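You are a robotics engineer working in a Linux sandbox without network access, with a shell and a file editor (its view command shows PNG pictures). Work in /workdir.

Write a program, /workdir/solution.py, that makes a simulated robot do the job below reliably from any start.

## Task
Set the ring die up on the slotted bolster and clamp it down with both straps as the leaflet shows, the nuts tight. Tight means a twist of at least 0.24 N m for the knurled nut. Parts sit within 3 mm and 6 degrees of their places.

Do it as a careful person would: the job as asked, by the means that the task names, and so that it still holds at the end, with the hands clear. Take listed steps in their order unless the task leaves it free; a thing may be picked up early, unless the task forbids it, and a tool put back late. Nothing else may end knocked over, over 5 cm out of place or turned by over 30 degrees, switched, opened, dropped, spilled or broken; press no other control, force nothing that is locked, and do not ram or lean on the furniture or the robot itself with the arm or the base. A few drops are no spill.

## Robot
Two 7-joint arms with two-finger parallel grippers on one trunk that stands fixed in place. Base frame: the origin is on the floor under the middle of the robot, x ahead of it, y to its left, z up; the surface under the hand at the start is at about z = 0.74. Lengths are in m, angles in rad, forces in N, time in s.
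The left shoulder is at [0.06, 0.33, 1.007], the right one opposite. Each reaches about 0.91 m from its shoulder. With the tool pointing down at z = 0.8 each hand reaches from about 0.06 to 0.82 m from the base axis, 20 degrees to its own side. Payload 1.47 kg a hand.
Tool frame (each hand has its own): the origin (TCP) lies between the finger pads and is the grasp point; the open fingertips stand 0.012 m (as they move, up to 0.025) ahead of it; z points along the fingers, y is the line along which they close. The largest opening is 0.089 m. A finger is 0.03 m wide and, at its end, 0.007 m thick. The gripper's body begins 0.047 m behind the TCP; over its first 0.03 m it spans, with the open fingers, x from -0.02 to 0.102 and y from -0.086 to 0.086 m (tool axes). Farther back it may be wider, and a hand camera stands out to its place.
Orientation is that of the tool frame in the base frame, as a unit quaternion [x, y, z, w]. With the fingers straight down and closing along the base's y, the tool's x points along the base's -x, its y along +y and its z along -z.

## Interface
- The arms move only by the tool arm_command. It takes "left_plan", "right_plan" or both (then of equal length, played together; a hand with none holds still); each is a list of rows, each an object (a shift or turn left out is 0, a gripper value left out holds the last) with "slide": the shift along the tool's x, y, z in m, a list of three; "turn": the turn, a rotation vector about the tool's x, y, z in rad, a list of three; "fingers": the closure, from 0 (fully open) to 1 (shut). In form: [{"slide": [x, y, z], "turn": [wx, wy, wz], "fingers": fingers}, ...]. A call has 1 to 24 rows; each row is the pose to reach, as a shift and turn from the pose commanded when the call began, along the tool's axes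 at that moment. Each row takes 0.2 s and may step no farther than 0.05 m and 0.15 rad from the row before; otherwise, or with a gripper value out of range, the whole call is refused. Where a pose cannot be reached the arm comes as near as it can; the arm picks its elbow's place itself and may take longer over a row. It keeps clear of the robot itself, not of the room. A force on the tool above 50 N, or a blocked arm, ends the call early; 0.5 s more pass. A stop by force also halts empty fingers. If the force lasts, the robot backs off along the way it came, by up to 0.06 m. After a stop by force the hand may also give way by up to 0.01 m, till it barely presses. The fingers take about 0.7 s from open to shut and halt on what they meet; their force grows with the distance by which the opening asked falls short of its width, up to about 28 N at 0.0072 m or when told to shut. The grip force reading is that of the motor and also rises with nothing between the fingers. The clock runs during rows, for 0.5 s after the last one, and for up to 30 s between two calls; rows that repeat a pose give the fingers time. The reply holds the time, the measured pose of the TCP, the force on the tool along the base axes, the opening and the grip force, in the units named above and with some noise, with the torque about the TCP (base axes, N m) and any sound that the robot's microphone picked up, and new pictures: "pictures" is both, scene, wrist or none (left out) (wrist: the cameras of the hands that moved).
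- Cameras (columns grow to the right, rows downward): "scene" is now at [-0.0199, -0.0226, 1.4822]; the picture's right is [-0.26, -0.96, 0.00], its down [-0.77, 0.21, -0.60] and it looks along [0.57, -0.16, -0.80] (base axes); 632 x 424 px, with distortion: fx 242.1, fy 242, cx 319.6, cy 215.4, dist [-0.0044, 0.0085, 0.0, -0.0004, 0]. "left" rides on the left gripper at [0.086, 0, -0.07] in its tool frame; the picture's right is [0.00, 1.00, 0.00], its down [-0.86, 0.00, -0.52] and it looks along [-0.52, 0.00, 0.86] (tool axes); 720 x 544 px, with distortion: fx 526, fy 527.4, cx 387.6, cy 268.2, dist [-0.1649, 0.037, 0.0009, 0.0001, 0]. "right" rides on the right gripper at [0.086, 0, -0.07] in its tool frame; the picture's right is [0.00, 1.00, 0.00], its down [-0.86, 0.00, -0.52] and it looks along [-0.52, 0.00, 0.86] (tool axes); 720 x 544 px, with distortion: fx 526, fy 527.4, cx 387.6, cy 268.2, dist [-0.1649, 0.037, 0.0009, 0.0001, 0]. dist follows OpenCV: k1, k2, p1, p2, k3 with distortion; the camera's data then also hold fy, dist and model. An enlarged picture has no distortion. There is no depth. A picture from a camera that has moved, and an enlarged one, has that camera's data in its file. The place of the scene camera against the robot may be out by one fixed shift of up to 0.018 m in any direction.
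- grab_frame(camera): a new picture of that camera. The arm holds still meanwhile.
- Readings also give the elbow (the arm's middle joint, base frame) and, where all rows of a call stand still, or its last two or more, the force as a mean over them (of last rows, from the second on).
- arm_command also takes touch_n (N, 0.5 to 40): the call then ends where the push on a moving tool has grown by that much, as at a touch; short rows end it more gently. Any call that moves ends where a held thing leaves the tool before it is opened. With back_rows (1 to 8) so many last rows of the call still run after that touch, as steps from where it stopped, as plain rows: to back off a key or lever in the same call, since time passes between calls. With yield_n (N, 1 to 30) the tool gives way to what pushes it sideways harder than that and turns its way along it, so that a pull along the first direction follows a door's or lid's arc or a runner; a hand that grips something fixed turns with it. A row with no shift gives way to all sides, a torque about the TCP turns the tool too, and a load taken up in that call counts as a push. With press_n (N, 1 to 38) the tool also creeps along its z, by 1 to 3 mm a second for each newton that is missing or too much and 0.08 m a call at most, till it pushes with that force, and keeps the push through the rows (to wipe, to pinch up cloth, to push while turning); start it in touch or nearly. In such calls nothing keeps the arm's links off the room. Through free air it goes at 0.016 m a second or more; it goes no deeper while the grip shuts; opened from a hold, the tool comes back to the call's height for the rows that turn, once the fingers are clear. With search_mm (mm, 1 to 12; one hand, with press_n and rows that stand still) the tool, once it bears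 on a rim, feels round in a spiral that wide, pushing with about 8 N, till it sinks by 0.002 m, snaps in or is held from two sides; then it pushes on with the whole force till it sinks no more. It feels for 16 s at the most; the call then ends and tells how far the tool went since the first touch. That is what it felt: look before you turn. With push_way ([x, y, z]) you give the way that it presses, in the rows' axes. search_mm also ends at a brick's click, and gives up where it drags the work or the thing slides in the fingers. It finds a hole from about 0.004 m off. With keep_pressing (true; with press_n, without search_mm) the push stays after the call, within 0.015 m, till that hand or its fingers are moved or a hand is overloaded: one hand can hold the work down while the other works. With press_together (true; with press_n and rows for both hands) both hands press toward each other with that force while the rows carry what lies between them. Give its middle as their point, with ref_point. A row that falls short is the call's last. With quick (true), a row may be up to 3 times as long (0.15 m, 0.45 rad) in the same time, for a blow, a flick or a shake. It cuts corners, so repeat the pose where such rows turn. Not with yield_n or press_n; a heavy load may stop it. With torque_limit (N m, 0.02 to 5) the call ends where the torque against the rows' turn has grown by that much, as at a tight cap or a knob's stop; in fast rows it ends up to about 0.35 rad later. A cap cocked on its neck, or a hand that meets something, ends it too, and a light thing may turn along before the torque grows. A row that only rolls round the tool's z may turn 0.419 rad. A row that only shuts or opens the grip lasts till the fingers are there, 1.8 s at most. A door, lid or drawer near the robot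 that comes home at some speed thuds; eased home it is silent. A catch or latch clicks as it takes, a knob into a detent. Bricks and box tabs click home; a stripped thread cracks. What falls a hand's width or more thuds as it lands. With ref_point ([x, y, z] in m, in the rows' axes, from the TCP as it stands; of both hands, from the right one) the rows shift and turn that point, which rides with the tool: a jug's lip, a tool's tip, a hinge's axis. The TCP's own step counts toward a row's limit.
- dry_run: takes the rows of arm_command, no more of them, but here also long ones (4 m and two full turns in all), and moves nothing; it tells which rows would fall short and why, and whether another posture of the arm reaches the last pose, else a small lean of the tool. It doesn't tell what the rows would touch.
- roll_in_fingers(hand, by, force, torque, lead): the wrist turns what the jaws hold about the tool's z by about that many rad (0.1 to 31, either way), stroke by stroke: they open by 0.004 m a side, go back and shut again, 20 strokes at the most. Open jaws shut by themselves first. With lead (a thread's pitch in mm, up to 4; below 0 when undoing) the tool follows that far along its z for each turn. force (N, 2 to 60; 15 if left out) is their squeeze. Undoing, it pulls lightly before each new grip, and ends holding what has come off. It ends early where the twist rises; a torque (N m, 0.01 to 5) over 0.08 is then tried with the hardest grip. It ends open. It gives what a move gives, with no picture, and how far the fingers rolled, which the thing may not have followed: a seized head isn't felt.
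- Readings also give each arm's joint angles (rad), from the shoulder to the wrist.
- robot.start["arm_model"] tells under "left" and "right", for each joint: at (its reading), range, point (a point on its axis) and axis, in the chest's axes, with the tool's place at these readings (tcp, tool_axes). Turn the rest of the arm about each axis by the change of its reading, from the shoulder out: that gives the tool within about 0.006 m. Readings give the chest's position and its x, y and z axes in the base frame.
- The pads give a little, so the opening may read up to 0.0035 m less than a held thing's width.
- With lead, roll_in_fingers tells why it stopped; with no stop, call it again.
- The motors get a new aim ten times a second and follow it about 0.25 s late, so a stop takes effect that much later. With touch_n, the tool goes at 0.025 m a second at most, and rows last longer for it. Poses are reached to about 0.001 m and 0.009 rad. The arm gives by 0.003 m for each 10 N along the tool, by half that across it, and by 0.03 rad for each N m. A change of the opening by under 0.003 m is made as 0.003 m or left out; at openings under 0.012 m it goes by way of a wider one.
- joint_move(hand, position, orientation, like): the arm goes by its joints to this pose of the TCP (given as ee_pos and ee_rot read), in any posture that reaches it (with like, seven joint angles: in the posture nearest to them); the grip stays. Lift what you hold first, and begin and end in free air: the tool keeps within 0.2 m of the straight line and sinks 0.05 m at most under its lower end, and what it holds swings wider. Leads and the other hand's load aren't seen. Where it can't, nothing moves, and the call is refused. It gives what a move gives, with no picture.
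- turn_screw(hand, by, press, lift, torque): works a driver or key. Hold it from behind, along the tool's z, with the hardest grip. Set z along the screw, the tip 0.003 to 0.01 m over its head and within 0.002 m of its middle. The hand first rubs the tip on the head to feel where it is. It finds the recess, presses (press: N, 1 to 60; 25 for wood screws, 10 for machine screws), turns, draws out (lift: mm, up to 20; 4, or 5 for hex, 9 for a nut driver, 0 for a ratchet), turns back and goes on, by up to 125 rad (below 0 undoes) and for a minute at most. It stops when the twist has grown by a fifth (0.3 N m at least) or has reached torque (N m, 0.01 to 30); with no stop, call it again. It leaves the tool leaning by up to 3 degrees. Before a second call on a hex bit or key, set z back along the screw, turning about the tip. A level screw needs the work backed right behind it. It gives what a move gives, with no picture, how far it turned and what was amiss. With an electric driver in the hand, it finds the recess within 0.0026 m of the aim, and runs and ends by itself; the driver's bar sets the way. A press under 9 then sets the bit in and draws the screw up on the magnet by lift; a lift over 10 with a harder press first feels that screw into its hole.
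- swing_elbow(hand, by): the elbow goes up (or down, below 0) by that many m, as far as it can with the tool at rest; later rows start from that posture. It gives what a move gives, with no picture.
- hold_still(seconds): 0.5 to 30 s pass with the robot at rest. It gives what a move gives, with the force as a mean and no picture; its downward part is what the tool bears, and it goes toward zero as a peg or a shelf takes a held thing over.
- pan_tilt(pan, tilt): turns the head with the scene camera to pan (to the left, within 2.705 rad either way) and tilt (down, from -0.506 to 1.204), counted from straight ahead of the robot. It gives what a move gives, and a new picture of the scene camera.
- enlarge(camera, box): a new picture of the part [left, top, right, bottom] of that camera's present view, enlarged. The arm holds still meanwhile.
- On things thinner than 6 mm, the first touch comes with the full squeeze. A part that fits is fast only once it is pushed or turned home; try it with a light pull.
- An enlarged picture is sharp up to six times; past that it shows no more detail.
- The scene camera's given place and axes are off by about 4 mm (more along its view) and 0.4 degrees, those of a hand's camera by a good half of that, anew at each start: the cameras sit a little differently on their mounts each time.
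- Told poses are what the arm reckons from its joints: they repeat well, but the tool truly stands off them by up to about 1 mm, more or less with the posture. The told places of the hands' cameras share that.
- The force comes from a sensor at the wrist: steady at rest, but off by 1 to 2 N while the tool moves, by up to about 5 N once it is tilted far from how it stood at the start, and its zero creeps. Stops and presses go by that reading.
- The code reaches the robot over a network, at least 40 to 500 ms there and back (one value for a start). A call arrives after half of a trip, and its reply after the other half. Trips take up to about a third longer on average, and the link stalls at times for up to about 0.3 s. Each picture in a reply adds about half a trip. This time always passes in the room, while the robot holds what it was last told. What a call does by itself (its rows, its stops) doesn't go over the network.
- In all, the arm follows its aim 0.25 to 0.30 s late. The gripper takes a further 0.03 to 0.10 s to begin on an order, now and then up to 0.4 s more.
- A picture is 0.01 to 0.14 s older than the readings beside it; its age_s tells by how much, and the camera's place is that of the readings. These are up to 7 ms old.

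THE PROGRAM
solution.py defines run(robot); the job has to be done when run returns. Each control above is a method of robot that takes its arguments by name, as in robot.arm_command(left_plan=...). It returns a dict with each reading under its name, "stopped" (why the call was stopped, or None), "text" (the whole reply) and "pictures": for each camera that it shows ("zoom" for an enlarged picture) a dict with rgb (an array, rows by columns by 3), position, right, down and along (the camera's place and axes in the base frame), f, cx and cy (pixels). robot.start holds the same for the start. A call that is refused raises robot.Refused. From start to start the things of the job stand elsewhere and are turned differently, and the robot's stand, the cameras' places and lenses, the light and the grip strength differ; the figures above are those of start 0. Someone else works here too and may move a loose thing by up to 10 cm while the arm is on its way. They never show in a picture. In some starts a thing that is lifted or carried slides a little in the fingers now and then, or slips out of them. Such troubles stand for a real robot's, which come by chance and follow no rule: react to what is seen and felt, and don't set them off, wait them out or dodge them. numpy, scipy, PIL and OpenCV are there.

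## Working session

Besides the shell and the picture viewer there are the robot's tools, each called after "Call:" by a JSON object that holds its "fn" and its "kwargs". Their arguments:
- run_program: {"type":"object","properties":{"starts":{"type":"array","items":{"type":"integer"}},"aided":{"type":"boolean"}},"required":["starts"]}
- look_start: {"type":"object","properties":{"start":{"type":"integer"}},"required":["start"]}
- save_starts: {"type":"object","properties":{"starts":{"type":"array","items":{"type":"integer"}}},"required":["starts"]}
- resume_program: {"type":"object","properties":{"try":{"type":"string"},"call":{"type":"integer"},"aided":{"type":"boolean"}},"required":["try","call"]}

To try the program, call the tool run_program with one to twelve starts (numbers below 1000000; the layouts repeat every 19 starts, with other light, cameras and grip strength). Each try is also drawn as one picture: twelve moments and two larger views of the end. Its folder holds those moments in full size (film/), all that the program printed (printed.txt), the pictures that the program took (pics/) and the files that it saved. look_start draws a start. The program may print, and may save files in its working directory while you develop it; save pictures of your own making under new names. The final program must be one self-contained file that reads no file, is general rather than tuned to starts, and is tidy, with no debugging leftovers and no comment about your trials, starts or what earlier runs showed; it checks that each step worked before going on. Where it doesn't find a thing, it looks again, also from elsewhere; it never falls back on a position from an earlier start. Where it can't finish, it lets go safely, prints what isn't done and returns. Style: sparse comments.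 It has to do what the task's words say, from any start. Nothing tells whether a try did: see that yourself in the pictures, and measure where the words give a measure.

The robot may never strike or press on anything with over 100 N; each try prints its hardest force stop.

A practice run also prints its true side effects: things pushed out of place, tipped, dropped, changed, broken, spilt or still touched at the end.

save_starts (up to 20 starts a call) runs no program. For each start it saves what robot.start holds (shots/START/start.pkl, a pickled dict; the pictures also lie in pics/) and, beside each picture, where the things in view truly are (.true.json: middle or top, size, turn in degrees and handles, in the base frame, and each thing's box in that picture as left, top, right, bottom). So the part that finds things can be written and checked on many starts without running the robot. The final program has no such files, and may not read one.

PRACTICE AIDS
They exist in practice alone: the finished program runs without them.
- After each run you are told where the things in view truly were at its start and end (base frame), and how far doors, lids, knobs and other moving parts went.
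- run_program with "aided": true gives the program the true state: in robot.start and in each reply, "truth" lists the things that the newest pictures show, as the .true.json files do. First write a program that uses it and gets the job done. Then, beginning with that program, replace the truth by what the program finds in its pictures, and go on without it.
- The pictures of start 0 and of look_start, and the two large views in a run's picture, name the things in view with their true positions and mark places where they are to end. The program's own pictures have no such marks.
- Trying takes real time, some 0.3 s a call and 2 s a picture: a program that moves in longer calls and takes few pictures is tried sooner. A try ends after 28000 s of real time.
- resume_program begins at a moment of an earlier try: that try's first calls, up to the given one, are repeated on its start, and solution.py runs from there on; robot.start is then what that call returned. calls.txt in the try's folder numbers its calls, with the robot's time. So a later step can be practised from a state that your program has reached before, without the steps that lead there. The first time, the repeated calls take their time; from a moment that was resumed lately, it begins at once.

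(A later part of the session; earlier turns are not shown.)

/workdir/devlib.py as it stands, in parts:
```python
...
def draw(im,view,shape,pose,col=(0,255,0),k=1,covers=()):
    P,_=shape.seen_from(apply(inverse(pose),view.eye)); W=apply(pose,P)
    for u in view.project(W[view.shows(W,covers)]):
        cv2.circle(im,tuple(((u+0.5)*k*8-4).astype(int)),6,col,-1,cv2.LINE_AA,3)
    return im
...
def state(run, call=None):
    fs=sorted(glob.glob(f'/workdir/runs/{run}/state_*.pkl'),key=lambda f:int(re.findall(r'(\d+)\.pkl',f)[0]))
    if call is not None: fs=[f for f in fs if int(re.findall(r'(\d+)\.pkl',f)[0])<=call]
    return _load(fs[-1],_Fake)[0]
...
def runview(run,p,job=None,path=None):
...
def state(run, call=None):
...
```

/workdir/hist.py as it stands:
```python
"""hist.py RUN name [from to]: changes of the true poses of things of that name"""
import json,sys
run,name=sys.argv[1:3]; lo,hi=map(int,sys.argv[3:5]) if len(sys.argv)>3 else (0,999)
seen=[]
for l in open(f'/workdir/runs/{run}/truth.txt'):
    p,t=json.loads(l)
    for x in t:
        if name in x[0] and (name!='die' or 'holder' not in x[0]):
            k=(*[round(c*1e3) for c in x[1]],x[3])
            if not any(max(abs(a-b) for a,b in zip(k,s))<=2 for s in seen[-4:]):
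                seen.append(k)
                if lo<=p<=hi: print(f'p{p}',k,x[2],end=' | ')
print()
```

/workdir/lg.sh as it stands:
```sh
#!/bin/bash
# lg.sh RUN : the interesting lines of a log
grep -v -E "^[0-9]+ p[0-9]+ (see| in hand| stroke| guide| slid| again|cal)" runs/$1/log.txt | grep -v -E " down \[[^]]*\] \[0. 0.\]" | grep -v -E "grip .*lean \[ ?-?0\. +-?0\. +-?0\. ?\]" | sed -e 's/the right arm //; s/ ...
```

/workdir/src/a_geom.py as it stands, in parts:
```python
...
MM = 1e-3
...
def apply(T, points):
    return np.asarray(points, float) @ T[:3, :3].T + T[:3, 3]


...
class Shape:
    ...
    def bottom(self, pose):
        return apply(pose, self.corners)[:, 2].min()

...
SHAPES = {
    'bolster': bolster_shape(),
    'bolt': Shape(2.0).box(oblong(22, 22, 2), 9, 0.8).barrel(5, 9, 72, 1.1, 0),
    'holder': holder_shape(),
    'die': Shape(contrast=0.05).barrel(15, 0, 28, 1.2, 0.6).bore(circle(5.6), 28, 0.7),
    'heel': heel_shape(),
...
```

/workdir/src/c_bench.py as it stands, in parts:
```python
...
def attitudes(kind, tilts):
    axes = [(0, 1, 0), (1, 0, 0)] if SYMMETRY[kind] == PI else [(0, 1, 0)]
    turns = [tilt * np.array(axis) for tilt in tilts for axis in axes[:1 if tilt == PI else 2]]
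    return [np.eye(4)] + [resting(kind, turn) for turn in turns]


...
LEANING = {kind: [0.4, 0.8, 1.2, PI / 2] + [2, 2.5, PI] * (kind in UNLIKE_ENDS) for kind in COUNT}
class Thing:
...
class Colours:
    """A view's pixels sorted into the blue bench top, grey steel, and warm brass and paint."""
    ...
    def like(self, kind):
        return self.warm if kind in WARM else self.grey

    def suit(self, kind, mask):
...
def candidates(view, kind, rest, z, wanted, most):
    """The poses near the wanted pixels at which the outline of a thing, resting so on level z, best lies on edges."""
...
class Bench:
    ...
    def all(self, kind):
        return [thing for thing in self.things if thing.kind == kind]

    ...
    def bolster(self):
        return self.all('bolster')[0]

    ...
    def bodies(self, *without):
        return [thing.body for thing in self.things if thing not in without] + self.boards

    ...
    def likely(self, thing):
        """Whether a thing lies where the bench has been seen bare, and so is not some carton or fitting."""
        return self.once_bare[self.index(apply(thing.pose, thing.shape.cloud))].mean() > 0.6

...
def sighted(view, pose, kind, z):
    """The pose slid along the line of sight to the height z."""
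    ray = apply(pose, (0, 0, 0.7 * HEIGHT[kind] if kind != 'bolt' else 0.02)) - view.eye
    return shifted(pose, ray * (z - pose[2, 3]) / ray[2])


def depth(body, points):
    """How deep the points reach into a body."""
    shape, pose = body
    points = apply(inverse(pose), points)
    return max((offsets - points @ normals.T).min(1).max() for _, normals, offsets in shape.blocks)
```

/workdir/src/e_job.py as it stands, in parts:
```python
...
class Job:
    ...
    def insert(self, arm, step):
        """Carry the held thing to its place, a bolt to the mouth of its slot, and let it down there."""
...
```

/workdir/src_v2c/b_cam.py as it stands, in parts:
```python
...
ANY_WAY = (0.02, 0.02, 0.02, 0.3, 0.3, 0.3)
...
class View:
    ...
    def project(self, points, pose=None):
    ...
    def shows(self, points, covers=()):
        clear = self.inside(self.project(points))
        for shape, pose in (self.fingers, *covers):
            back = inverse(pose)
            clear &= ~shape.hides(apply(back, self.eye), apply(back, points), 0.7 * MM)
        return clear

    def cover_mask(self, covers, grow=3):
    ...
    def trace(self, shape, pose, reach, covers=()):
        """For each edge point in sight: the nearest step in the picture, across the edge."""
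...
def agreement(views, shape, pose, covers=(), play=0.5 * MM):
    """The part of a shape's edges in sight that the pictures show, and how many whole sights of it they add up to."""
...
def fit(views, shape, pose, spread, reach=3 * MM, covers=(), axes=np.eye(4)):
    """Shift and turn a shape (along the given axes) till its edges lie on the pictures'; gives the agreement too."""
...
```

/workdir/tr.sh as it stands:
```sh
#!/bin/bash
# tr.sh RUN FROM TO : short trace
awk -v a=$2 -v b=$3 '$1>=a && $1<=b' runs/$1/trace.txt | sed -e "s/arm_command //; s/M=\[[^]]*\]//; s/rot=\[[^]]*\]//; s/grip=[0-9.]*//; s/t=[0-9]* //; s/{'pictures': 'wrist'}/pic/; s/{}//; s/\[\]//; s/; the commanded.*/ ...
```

```bash
cd /workdir && ./lg.sh 030_start103 | tail -22; grep -n "blocked" runs/030_start103/trace.txt | head -3 | cut -c1-60; n=$(grep "blocked" runs/030_start103/trace.txt | head -1 | cut -d' ' -f1); ./tr.sh 030_start103 $((n-8)) $((n+6)) 210
```

```text
470 p127 TROUBLE the held thing left the tool
470 p127 lost nut [ 579.4 -356. 815.5]
474 p128 lost nut [ 553.5 -470.3 740.5]
474 p128 found nut [ 579.9 -421.1 749.5] [ 0. -0. -10.] 0.80
486 p133 found nut [588.3 100.9 749.5] [ 0. 0. 10.] 0.83
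486 p133 relay nut right 6.00
492 p134 grip nut room 6.00 gap 33.90 lean [-0. -5.6 -0. ] -0.46
497 p135 put down [ 0.3 0.1 -0.1] lean [ 0. 10.2 -0. ] 1.29
500 p136 lost nut [ 459.3 -293. 757.1]
500 p136 found nut [ 460.1 -309. 757. ] [-3.9 9.2 0. ] 0.68
500 p136 relay nut right 6.00
507 p137 grip nut room 6.00 gap 32.80 lean [-0. -5.6 -0. ] -1.89
512 p138 put down [ 0.1 -0.4 -1.7] lean [-0. 6. 0.] -1.45
517 p140 turned over nut 0.74 0.94
522 p141 grip nut room 6.00 gap 33.10 lean [ 0. -5.6 -0. ] -1.89
527 p142 TROUBLE fell short
532 p142 lost nut [ 576.9 -252.6 1125.4]
535 p142 TROUBLE stopped in row 4 (right hand): the arm was blocked (forearm on something outside); the comman
536 p142 TROUBLE stopped in row 4 (right hand): the arm was blocked (forearm on something outside); the comman
537 p142 TROUBLE stopped in row 4 (right hand): the arm was blocked (forearm on something outside); the comman
538 p142 TROUBLE stopped in row 4 (right hand): the arm was blocked; the commanded pose is now the measured on
538 p142 real time 1704.57 cpu 69.37
529:529 p142 t=1202 arm_command right {} pos=[ 588.1 -254.8 
531:531 p142 t=1209 arm_command right {} pos=[ 587.5 -254.8 
532:532 p142 t=1213 arm_command right {'touch_n': 4} pos=[ 5
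521 p141 right {'touch_n': 6} pos=[ 458.5 -291. 770.9] F=[0.8, 0.7, -0.6] q=[ 0.59 0.21 -0.3 2.5 -0.98 0.61 -0.82] gap=45.2 
522 p141 right pos=[ 458.5 -291.1 770.9] F=[0.6, 0.7, -0.4] q=[ 0.59 0.21 -0.3 2.5 -0.98 0.61 -0.82] gap=33.1 
523 p142 right pic pos=[ 458.5 -291.1 770.9] F=[0.7, 0.7, -0.5] q=[ 0.59 0.21 -0.3 2.5 -0.98 0.61 -0.82] gap=33.1 
524 p142 right pos=[ 500.1 -283. 1062.6] F=[0.8, 0.6, -1.4] q=[ 0.57 -0.14 -0.43 1.91 -0.06 1.36 -0.78] gap=33.1 
525 p142 right pos=[ 598.6 -263.5 1062.5] F=[0.9, 0.8, -1.6] q=[ 0.66 0.04 -0.54 1.79 0. 1.09 1.6 ] gap=33.1 
526 p142 right pos=[ 598.7 -262.6 1062.6] F=[1.3, 0.0, -0.7] q=[-0.66 1.38 0.86 1.59 -1.48 -1.65 0.77] gap=33.1 
527 p142 right pos=[ 597.2 -263.9 1019.3] F=[1.0, -0.3, -0.9] q=[-0.28 1.99 1.97 0.48 -2.64 -1.67 1.35] gap=33.1 
528 p142 right {'touch_n': 15} pos=[ 596.8 -263.5 1064.9] F=[1.1, -0.1, -1.0] q=[-0.49 1.94 1.75 0.84 -2.47 -1.51 1.23] gap=33.1 
529 p142 right pos=[ 588.1 -254.8 1164.3] F=[1.8, -1.6, -1.8] q=[-0.83 1.9 1.7 1.51 -2.27 -1.01 1.04] gap=33.1 stopped in row 8 : the arm was blocked
530 p142 right {'touch_n': 15} pos=[ 587.3 -254.3 1210.6] F=[1.0, -0.2, -1.2] q=[-0.83 1.73 1.63 1.54 -2.06 -1.04 0.97] gap=33.1 
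531 p142 right pos=[ 587.5 -254.8 1211.1] F=[1.1, 0.0, -0.8] q=[-0.85 1.31 1.25 1.73 -1.51 -1.35 0.77] gap=33.1 stopped in row 5 : the arm was blocked (forearm on something outside)
532 p142 right {'touch_n': 4} pos=[ 587.9 -255.3 1161. ] F=[1.0, 0.1, -0.8] q=[-0.84 1.41 1.2 1.7 -1.61 -1.38 0.74] gap=33.1 stopped in row 14 : the arm was blocked (forearm on something outside)
533 p142 right pos=[ 587.8 -255.3 1161.1] F=[1.1, 0.1, -0.1] q=[-0.83 1.41 1.2 1.7 -1.61 -1.38 0.74] gap=45.6 [('heard', 'thud')]
534 p142 right pos=[ 582.9 -252.1 1160.1] F=[0.9, 0.0, -0.2] q=[-0.84 1.41 1.2 1.71 -1.62 -1.38 0.74] gap=45.6 stopped in row 2 : the arm was blocked (forearm on something outside)
535 p142 right pos=[ 583. -249.4 1160.1] F=[1.0, 0.0, -0.2] q=[-0.84 1.41 1.2 1.72 -1.61 -1.37 0.74] gap=88.5 stopped in row 4 : the arm was blocked (forearm on something outside)
```

View /workdir/runs/030_start103/film.png

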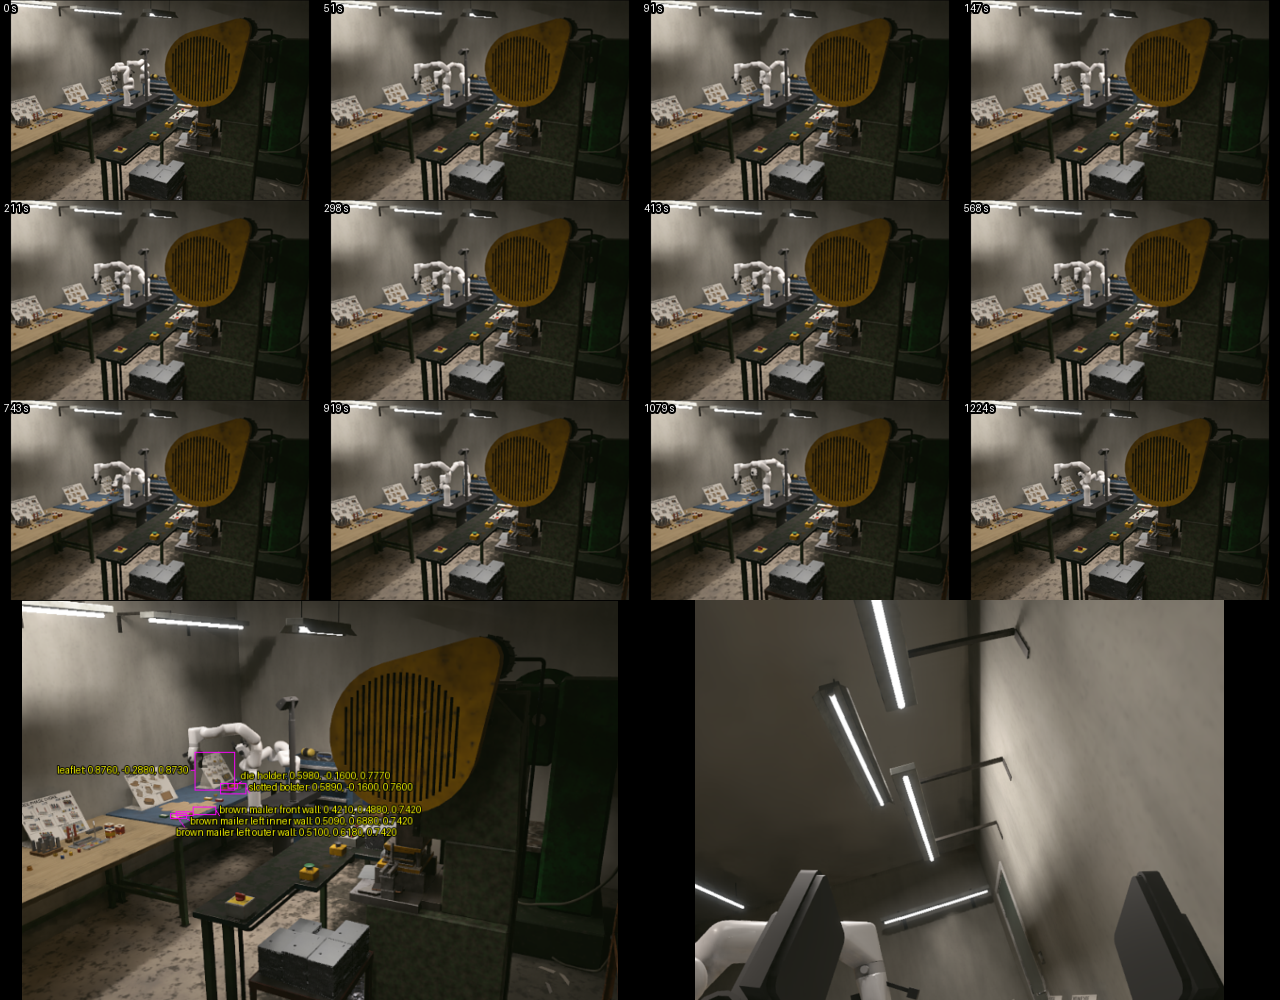

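```bash
cd /workdir && ./lg.sh 030_start108 | tail -42 | cut -c1-90; python3 hist.py 030_start108 die | tail -5
```

```text
84 p22 grip bolt room 6.00 gap 9.70 lean [ 0. -5.6 -0. ] -2.18
85 p22 TROUBLE stopped in row 4 (right hand): the held thing left the tool; the commanded 
85 p22 lost bolt [ 478.7 -569.2 762.5]
89 p23 found bolt [ 458.2 -517.3 748.5] [-2.4 9.7 -0.9] 0.54
89 p23 relay bolt right 6.00
94 p24 grip bolt room 6.00 gap 9.70 lean [ 0. -5.6 -0. ] -2.19
95 p24 TROUBLE stopped in row 8 (right hand): the held thing left the tool; the commanded 
95 p24 lost bolt [ 466.7 -552.7 751.8]
103 p26 tracked bolt [ 448.4 -461. 758.6] [0. 9.8 2.1] 0.66
103 p26 relay bolt right 6.00
111 p28 grip bolt room 6.00 gap 9.70 lean [ 0. -3.5 0. ] -1.89
117 p29 put down [ 0.4 -0.3 0.6] lean [-0. 10. 0.] 1.86
135 p34 sits bolt [-0.3 0.8 0. ] [ 0. 0. -3.6] 0.79
148 p38 sits holder [0.1 0. 0. ] [ 0. 0. -0.1] 0.95
155 p40 DROP die 11 13
155 p40 TROUBLE the held thing left the tool
155 p40 lost die [ 455.6 -128.5 816.3]
167 p45 tracked die [ 255.5 -256.2 775. ] [-8.1 0. 5.9] 0.58
167 p45 relay die left 6.00
176 p47 lost die [ 266.8 -256.2 766.8]
176 p47 TROUBLE the die is not where it was
209 p60 found die [515.5 75.3 754.1] [ 0. 0. 10.] 0.40
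211 p61 lost die [515.5 75.3 740.1]
211 p61 TROUBLE the die is not where it was
239 p72 found die [523.6 64.1 754.1] [ 0. 0. 10.] 0.48
241 p73 lost die [523.6 64.1 740.1]
241 p73 TROUBLE the die is not where it was
273 p85 found die [523.9 63.4 754.1] [ 0. 0. 10.] 0.50
275 p86 lost die [523.9 63.4 740.1]
275 p86 TROUBLE the die is not where it was
305 p98 found die [522.3 64.9 754.1] [ 0. 0. 10.] 0.39
307 p99 lost die [522.3 64.9 740.1]
307 p99 TROUBLE the die is not where it was
329 p107 tracked die [ 462.9 -265.9 830.7] [-9.7 -0.1 2.3] 0.52
329 p107 relay die left 6.00
333 p108 lost die [ 476.6 -265.7 827.4]
333 p108 TROUBLE the die is not where it was
351 p113 tracked die [ 260.1 -248.3 780.8] [-8. -0. 5.9] 0.54
351 p113 relay die left 6.00
355 p114 lost die [ 271.4 -248.3 772.5]
355 p114 TROUBLE the die is not where it was
360 p114 real time 1932.97 cpu 559.54
p1 (377, 40, 754, 0) 29.0 | p41 (441, -137, 777, 133) 35.0 | 
```

```bash
cd /workdir && ./lg.sh 030_start105 | tail -24 | cut -c1-90; cat pp.py
```

```text
265 p68 lost heel [ 468.9 -456.5 766.7]
269 p69 found heel [ 469.3 -455. 751. ] [ 0. 0. 10.] 0.80
276 p71 TROUBLE stopped in row 7 (right hand): the held thing left the tool; the commanded
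276 p71 lost heel [ 475.1 -415.9 769.7]
280 p72 found heel [ 487.2 -399.6 751. ] [ 0. 0. 10.] 0.78
287 p74 TROUBLE stopped in row 9 (right hand): the held thing left the tool; the commanded
287 p74 lost heel [ 495.4 -302.5 807.1]
291 p75 found heel [ 495.7 -256.6 751. ] [ 0. 0. 10.] 0.73
304 p79 sits heel [-0.3 0.6 0. ] [ 0. 0. -0.3] 0.90
304 p79 relay heel right 0.86
306 p80 relay heel right 0.91
308 p81 relay heel right 0.87
310 p82 relay heel right 0.54
313 p83 relay heel right 0.96
315 p84 relay heel right 0.97
317 p85 TROUBLE the heel cannot be taken
319 p85 relay heel right 0.95
321 p86 relay heel right 0.98
323 p87 relay heel right 0.94
325 p88 relay heel right 0.92
325 p88 relay heel right 0.92
327 p89 relay heel right 0.92
329 p90 TROUBLE the heel cannot be taken
332 p90 real time 1153.48 cpu 75.06
"""pp.py RUN out cols scale [crop x0,y0,x1,y1] p1 p2 ... : montage of the p-th pictures of a run"""
import sys, glob, os
from PIL import Image, ImageDraw
run, out, cols, scale = sys.argv[1], sys.argv[2], int(sys.argv[3]), float(sys.argv[4])
rest = sys.argv[5:]
crop = None
if ',' in rest[0]: crop = tuple(map(int, rest[0].split(','))); rest = rest[1:]
files = [f for f in sorted(glob.glob(f'runs/{run}/pics/*.png'), key=lambda f: int(os.path.basename(f).split('_')[0])) if not os.path.basename(f).startswith('000')]
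ims = []
for p in rest:
    im = Image.open(files[int(p) - 1 if int(p) > 0 else int(p)]).convert('RGB')
    if crop: im = im.crop(crop)
    im = im.resize((int(im.width * scale), int(im.height * scale)), Image.LANCZOS)
    ImageDraw.Draw(im).text((4, 4), f'p{p}', fill=(255, 0, 0))
    ims.append(im)
w, h = ims[0].size
M = Image.new('RGB', (w * cols, h * ((len(ims) + cols - 1) // cols)))
for i, im in enumerate(ims): M.paste(im, (i % cols * w, i // cols * h))
M.save(out)
```

```bash
cd /workdir && ./lg.sh 030_start105 | grep -B7 -A1 "265 p68 lost" | cut -c1-100; ./tr.sh 030_start105 262 288 150; grep -c "held thing left the tool;" runs/0[23]*/trace.txt | grep -v ":0" | tr '\n' ' '
```

```text
226 p57 relay die right 6.00
240 p61 put down [ 0.2 0.2 -3.4] lean [-0. 0. 0.] -1.41
253 p65 wring [ 0.3 0.2 -2.1] [ 0.3 0.8 -1.3]
254 p65 wring [ 0.7 -0.2 -3.3] [ 0.1 0.7 -1.2]
258 p66 sits die [-0.3 0.3 0. ] [0. 0. 0.] 0.84
265 p68 DROP heel 4 17
265 p68 TROUBLE the held thing left the tool
265 p68 lost heel [ 468.9 -456.5 766.7]
269 p69 found heel [ 469.3 -455. 751. ] [ 0. 0. 10.] 0.80
262 p67 right {'touch_n': 6} pos=[ 463.1 -493.2 771.3] F=[0.1, 0.6, 0.0] q=[-0.42 0.25 0.03 2.38 -0.02 0.52 -0.41] gap=48.0 
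263 p67 right pos=[ 463. -493.3 771.4] F=[-0.3, 0.8, 0.1] q=[-0.42 0.25 0.03 2.38 -0.02 0.51 -0.42] gap=36.0 
264 p68 right pic pos=[ 463.1 -493.2 771.4] F=[-0.1, 0.5, 0.1] q=[-0.42 0.25 0.03 2.38 -0.02 0.51 -0.42] gap=36.0 
265 p68 right pos=[ 475.2 -416. 826.3] F=[0.1, 0.6, 0.3] q=[-0.35 0.08 0.14 2.4 -0.02 0.66 -0.74] gap=48.3 the held thing left the tool 
266 p68 right pos=[ 475.2 -416. 826.3] F=[0.2, 0.7, 0.3] q=[-0.35 0.08 0.14 2.4 -0.02 0.66 -0.74] gap=48.3 
267 p68 right pos=[ 474.4 -416.1 896.4] F=[0.1, 0.8, -0.2] q=[-0.34 -0.06 0.14 2.33 0.01 0.87 -0.76] gap=48.3 
268 p68 right pos=[ 512.2 -431.3 940.2] F=[0.2, 0.8, 0.2] q=[-0.35 0.01 0.13 2.11 0. 1.03 -0.77] gap=88.3 
269 p69 right pic pos=[ 512.1 -431.2 940.1] F=[0.2, 0.7, 0.2] q=[-0.35 0.01 0.13 2.11 0. 1.03 -0.77] gap=88.3 
270 p69 right pos=[ 436.7 -468.2 842.1] F=[0.3, 0.7, 0.0] q=[-0.4 -0.02 0.05 2.46 0. 0.7 -0.75] gap=48.3 
271 p70 right pic pos=[ 436.7 -468.2 842.1] F=[0.2, 0.7, 0.3] q=[-0.4 -0.02 0.05 2.46 0. 0.7 -0.75] gap=48.3 
272 p70 right pos=[ 469.2 -455.8 836. ] F=[0.3, 0.8, 0.2] q=[-0.38 0.07 0.08 2.37 -0.01 0.7 -0.69] gap=48.3 
273 p70 right {'touch_n': 6} pos=[ 469.7 -455.1 771.6] F=[0.2, 0.8, 0.0] q=[-0.37 0.23 0.07 2.4 -0.03 0.51 -0.67] gap=48.3 
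274 p70 right pos=[ 469.5 -454.9 771.5] F=[0.3, 0.8, 0.2] q=[-0.37 0.23 0.07 2.4 -0.03 0.51 -0.67] gap=36.0 
275 p71 right pic pos=[ 469.5 -455. 771.5] F=[0.3, 0.8, 0.1] q=[-0.37 0.23 0.07 2.4 -0.03 0.51 -0.67] gap=36.0 
276 p71 right pos=[ 480.9 -376. 830.4] F=[0.3, 0.5, 0.1] q=[-0.29 0.07 0.18 2.4 -0.02 0.67 -0.97] gap=0.0 stopped in row 7 : the held thing left the t
277 p71 right pos=[ 480.8 -376.1 830.5] F=[0.3, 0.6, 0.3] q=[-0.29 0.07 0.18 2.4 -0.02 0.67 -0.97] gap=0.0 
278 p71 right pos=[ 480.3 -375.7 900.4] F=[0.0, 0.5, -0.3] q=[-0.29 -0.07 0.18 2.33 0.02 0.88 -0.99] gap=0.0 
279 p71 right pos=[ 506.7 -377.3 940.6] F=[0.2, 0.7, 0.2] q=[-0.28 -0.04 0.18 2.17 0.01 1.01 -0.98] gap=88.8 
280 p72 right pic pos=[ 506.7 -377.3 940.7] F=[0.0, 0.7, 0.2] q=[-0.28 -0.04 0.18 2.17 0.01 1.01 -0.98] gap=88.8 
281 p72 right pos=[ 485.4 -434.5 842.1] F=[0.2, 0.5, 0.3] q=[-0.35 0.09 0.11 2.33 -0.02 0.73 -1.77] gap=48.3 
282 p73 right pic pos=[ 485.5 -434.5 842.1] F=[0.3, 0.7, 0.3] q=[-0.35 0.09 0.11 2.33 -0.02 0.73 -1.77] gap=48.3 
283 p73 right pos=[ 487.7 -399.8 836.8] F=[0.3, 0.7, 0.1] q=[-0.3 0.08 0.14 2.36 -0.02 0.7 -1.68] gap=48.3 
284 p73 right {'touch_n': 6} pos=[ 487.6 -400. 772. ] F=[0.2, 0.7, 0.3] q=[-0.29 0.24 0.13 2.39 -0.06 0.51 -1.66] gap=48.3 
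285 p73 right pos=[ 487.8 -400.1 772.2] F=[0.1, 0.7, 2.8] q=[-0.29 0.24 0.13 2.38 -0.06 0.52 -1.66] gap=36.0 
286 p74 right pic pos=[ 487.8 -400.1 772.3] F=[0.2, 0.7, 2.9] q=[-0.29 0.24 0.13 2.38 -0.06 0.52 -1.66] gap=36.0 
287 p74 right pos=[ 498.7 -261.5 866.9] F=[0.2, 0.6, -0.1] q=[-0.12 0.06 0.28 2.29 -0.02 0.8 -1.4 ] gap=0.0 stopped in row 9 : the held thing left the
288 p74 right pos=[ 498.7 -261.4 867. ] F=[0.3, 0.7, 0.2] q=[-0.12 0.06 0.28 2.29 -0.02 0.8 -1.4 ] gap=0.0 
runs/020_start18/trace.txt:1 runs/020_start2/trace.txt:1 runs/020_start9/trace.txt:1 runs/023_start16/trace.txt:3 runs/026_start0/trace.txt:1 runs/026_start10/trace.txt:1 runs/026_start18/trace.txt:1 runs/027_start0/trace.txt:4 runs/027_start9/trace.txt:2 runs/028_start100/trace.txt:1 runs/028_start106/trace.txt:2 runs/030_start105/trace.txt:3 runs/030_start108/trace.txt:5 
```

```bash
cd /workdir && ./lg.sh 030_start108 | head -14 | cut -c1-100; ./tr.sh 030_start108 82 86 150; ./tr.sh 030_start108 92 96 150; python3 pp.py 030_start108 dbg/m.png 3 0.6 41 42 43 44 45 46
```

```text
27 p8 DROP bolt 4 14
27 p8 TROUBLE the held thing left the tool
27 p8 lost bolt [506.1 -65.8 786.2]
31 p9 found bolt [517.5 -32.9 776.1] [ 0. 0. 10.] 0.77
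46 p13 sits bolt [-0.3 0.4 0. ] [0. 0. 0.2] 0.88
53 p15 TROUBLE stopped in row 4 (right hand): the held thing left the tool; the commanded pose is no
53 p15 lost bolt [ 514.7 -514.5 784.4]
57 p16 found bolt [ 575.4 -545. 748.5] [ 8.5 -5.2 -0.9] 0.68
57 p16 relay bolt right 6.00
63 p17 TROUBLE stopped in row 15 (right hand): the held thing left the tool; the commanded pose is n
63 p17 lost bolt [ 547.4 -517.4 775.1]
67 p18 found bolt [ 680.6 -535.4 748.5] [ 6.6 7.4 -0.9] 0.55
67 p18 relay bolt right 6.00
75 p20 TROUBLE stopped in row 7 (right hand): the held thing left the tool; the commanded pose is no
82 p22 right pos=[ 462.5 -482.2 826.1] F=[-0.3, 0.6, 0.2] q=[-0.34 0.06 0.13 2.49 -1.02 0.62 -1.09] gap=21.5 
83 p22 right {'touch_n': 6} pos=[ 469.4 -516.6 771.3] F=[-0.2, 0.6, 0.2] q=[-0.36 0.26 0.06 2.41 -1.26 0.53 -0.92] gap=21.5 
84 p22 right pos=[ 469.1 -516.5 771.2] F=[-0.4, 0.8, -0.2] q=[-0.36 0.26 0.06 2.41 -1.26 0.53 -0.92] gap=9.7 
85 p22 right pos=[ 469.2 -515.6 834.2] F=[-0.1, 0.4, -0.1] q=[-0.39 0.08 0.09 2.45 -0.92 0.57 -1.28] gap=0.0 stopped in row 4 : the held thing left th
86 p22 right pos=[ 469.2 -515.7 834.2] F=[-0.1, 0.3, -0.1] q=[-0.39 0.08 0.09 2.45 -0.92 0.57 -1.28] gap=0.0 
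92 p24 right pos=[ 448.1 -465.3 826.4] F=[-0.5, 0.5, -0.1] q=[-0.32 0.01 0.15 2.56 -1.02 0.62 -1.08] gap=21.5 
93 p24 right {'touch_n': 6} pos=[ 455.4 -499.1 770.6] F=[-0.1, 0.6, 0.0] q=[-0.35 0.22 0.07 2.48 -1.29 0.52 -0.89] gap=21.5 
94 p24 right pos=[ 455.4 -498.8 770.7] F=[-0.4, 0.7, 0.3] q=[-0.35 0.22 0.07 2.48 -1.31 0.52 -0.87] gap=9.7 
95 p24 right pos=[ 454.9 -499.8 826.5] F=[-0.2, 0.2, 0.0] q=[-0.48 0.08 0.09 2.4 -0.08 0.63 -2.12] gap=0.0 stopped in row 8 : the held thing left the 
96 p24 right pos=[ 454.9 -499.5 826.6] F=[-0.3, 0.1, 0.3] q=[-0.48 0.08 0.08 2.4 -0.08 0.63 -2.11] gap=0.0 
```

View /workdir/dbg/m.png

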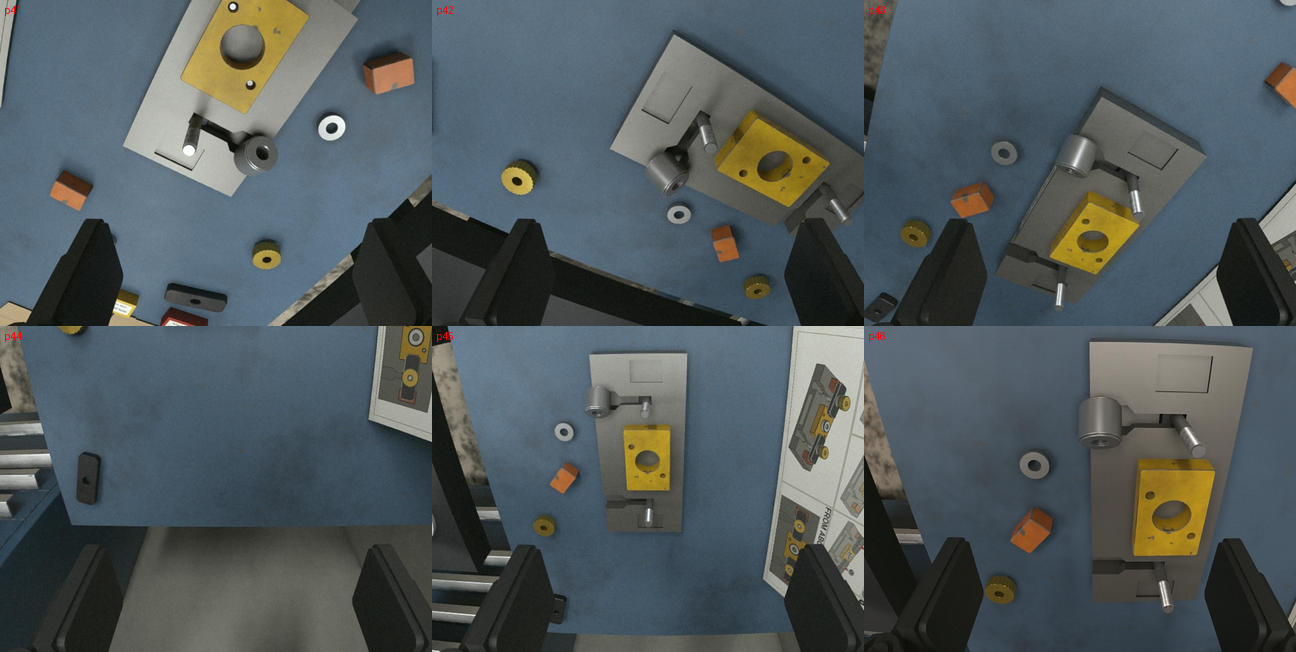

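```bash
cd /workdir && python3 - <<'E'
import glob,re
for f in sorted(glob.glob('runs/0[23]*/trace.txt')):
    L=open(f).read().splitlines(); out=[]
    for i,l in enumerate(L):
        if 'held thing left the tool;' in l:
            g=re.search(r'gap=([\d.]+) grip=([\d.]+)',L[i-1]); t=re.search(r't=(\d+)',l).group(1); row=re.search(r'row (\d+)',l).group(1)
            out.append(f't{t} w{g.group(1)} F{g.group(2)} r{row}')
    if out: print(f.split('/')[1],' | '.join(out))
E
for r in runs/030_* runs/028_*; do echo -n "$r "; grep -o "grip=[0-9.]*" $r/trace.txt | cut -d= -f2 | sort -n | tail -1; done
```

```text
020_start18 t125 w9.7 F27.6 r4
020_start2 t541 w34.0 F27.7 r9
020_start9 t475 w24.8 F27.4 r8
023_start16 t208 w56.0 F27.3 r5 | t430 w36.0 F27.8 r6 | t924 w24.0 F27.9 r4
026_start0 t404 w28.8 F27.9 r6
026_start10 t1365 w33.6 F27.3 r6
026_start18 t550 w30.0 F27.9 r8
027_start0 t356 w28.8 F27.8 r4 | t589 w35.8 F27.4 r4 | t609 w35.8 F28.0 r8 | t918 w25.6 F27.5 r5
027_start9 t524 w30.1 F28.1 r4 | t547 w29.5 F27.6 r5
028_start100 t147 w9.6 F27.5 r3
028_start106 t177 w9.5 F28.0 r5 | t275 w9.5 F27.9 r6
030_start105 t436 w84.0 F27.9 r5 | t718 w36.0 F28.2 r7 | t741 w36.0 F27.9 r9
030_start108 t129 w9.7 F27.8 r4 | t152 w9.7 F28.0 r15 | t175 w21.5 F28.2 r7 | t196 w9.7 F28.0 r4 | t216 w9.7 F27.9 r8
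runs/030_start103 28.9
runs/030_start104 28.8
runs/030_start105 28.5
runs/030_start108 28.7
runs/030_start110 28.9
runs/030_start112 28.7
runs/028_start100 28.6
runs/028_start102 27.7
runs/028_start106 28.6
runs/028_start107 25.7
runs/028_start109 27.6
runs/028_start111 28.6
```

```bash
cd /workdir && cat > /tmp/td.py <<'E'
import sys; sys.path.insert(0,'/workdir')
from devlib import *
run='030_start108'; job=state(run,150); b=job.bench
d=b.all('die')[0]; b.things.remove(d)
true=np.array([0.441,-0.137,0.777])
views=[runview(run,p,job) for p in (41,42,43)]
kind='die'; shape=SHAPES[kind]
ims=[]
for n in (2,3):
    *others,view=views[:n]
    colours, covers = Colours(view, b.blue), b.bodies()
    small = [thing.body for thing in b.things if thing.kind != 'bolster']
    hidden = view.cover_mask([view.fingers] + small + b.boards, 2)
    best=None
    for rest in attitudes(kind, LEANING[kind]):
        for i,pose in enumerate(candidates(view, kind, rest, b.z + 0.025, colours.like(kind) & ~hidden, 12)):
            if np.linalg.norm(view.project(apply(pose,(0,0,.014)))-view.project(true))>15: continue
            pose,s0,_ = fit([view], shape, pose, ANY_WAY, 2 * MM)
            foot = b.z + pose[2, 3] - shape.bottom(pose)
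            seeing = [other for other in others if other.shows(apply(pose, shape.corners)).mean() > 0.5][-3:]
            poses = [sighted(view, pose, kind, foot + rise) for rise in np.arange(0, 75, 3) * MM]
            pose = max(poses, key=lambda pose: np.prod(agreement(seeing, shape, pose, covers, 1.2 * MM)))
            pose, support, share = fit(seeing + [view], shape, pose, ANY_WAY, 3 * MM, covers)
            inner = view.cover_mask([(shape, pose)], 0) & ~hidden
            t=Thing(kind,pose)
            print(n,round(np.arccos(rest[2,2]),1),i,round(s0,2),(t.middle*1e3).round(),round(np.degrees(np.arccos(pose[2,2]))),round(support,2),round(share,2),colours.suit(kind,inner),b.likely(t),round(depth(b.bolster.body,apply(pose,shape.cloud))*1e3,1))
            if best is None or support>best[0]: best=support,pose
for v in views:
    c=v.project(true).astype(int); k=3
    im=cv2.resize(v.rgb,None,fx=k,fy=k,interpolation=cv2.INTER_CUBIC); draw(im,v,shape,best[1],k=k)
    ims.append(im[c[1]*k-200:c[1]*k+200,c[0]*k-200:c[0]*k+200])
cv2.imwrite('dbg/m.png',cv2.cvtColor(np.hstack(ims),cv2.COLOR_RGB2BGR))
E
export OMP_NUM_THREADS=1 OPENBLAS_NUM_THREADS=1; python3 /tmp/td.py
```

```text
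2 0.8 2 0.39 [ 447. -135.  777.] 42 0.29 1.89 True True 11.4
3 0.0 1 0.44 [ 440. -133.  782.] 10 0.26 2.95 True True 0.9
3 0.4 5 0.45 [ 445. -135.  768.] 25 0.34 2.38 True True 13.9
3 0.8 3 0.51 [ 441. -137.  777.] 50 0.61 2.88 True True 11.2
3 1.6 1 0.51 [ 436. -131.  786.] 93 0.33 3.0 True True -2.5
```

View /workdir/dbg/m.png

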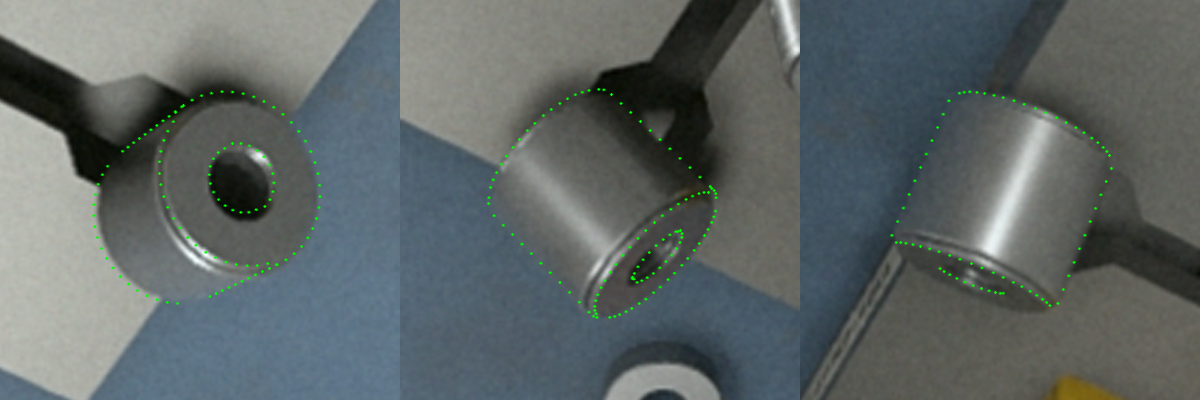

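```bash
cd /workdir && export OMP_NUM_THREADS=1 OPENBLAS_NUM_THREADS=1; python3 - <<'E'
from devlib import *
job=state('030_start108',150); b=job.bench
for t in b.things: print(t.kind,(t.middle*1e3).round(),round(t.score,2),end='; ')
E
grep -E "washer" runs/030_start108/log.txt | head; python3 pp.py 030_start108 dbg/m.png 3 0.6 3 4 61 73 60 72
```

```text
bolster [ 489. -210.  760.] 0.75; holder [ 498. -210.  777.] 0.95; washer [ 385. -185.  744.] 0.95; washer [ 383. -184.  744.] 0.92; strap [378. 108. 746.] 0.91; nut [348. -18. 749.] 0.89; nut [ 330. -338.  749.] 0.88; strap [ 304. -557.  746.] 0.87; heel [577.   7. 751.] 0.81; heel [ 376. -252.  751.] 0.78; die [377.  41. 754.] 0.77; bolt [ 498. -282.  784.] 0.77; bolt [ 497. -138.  784.] 0.66; 
```

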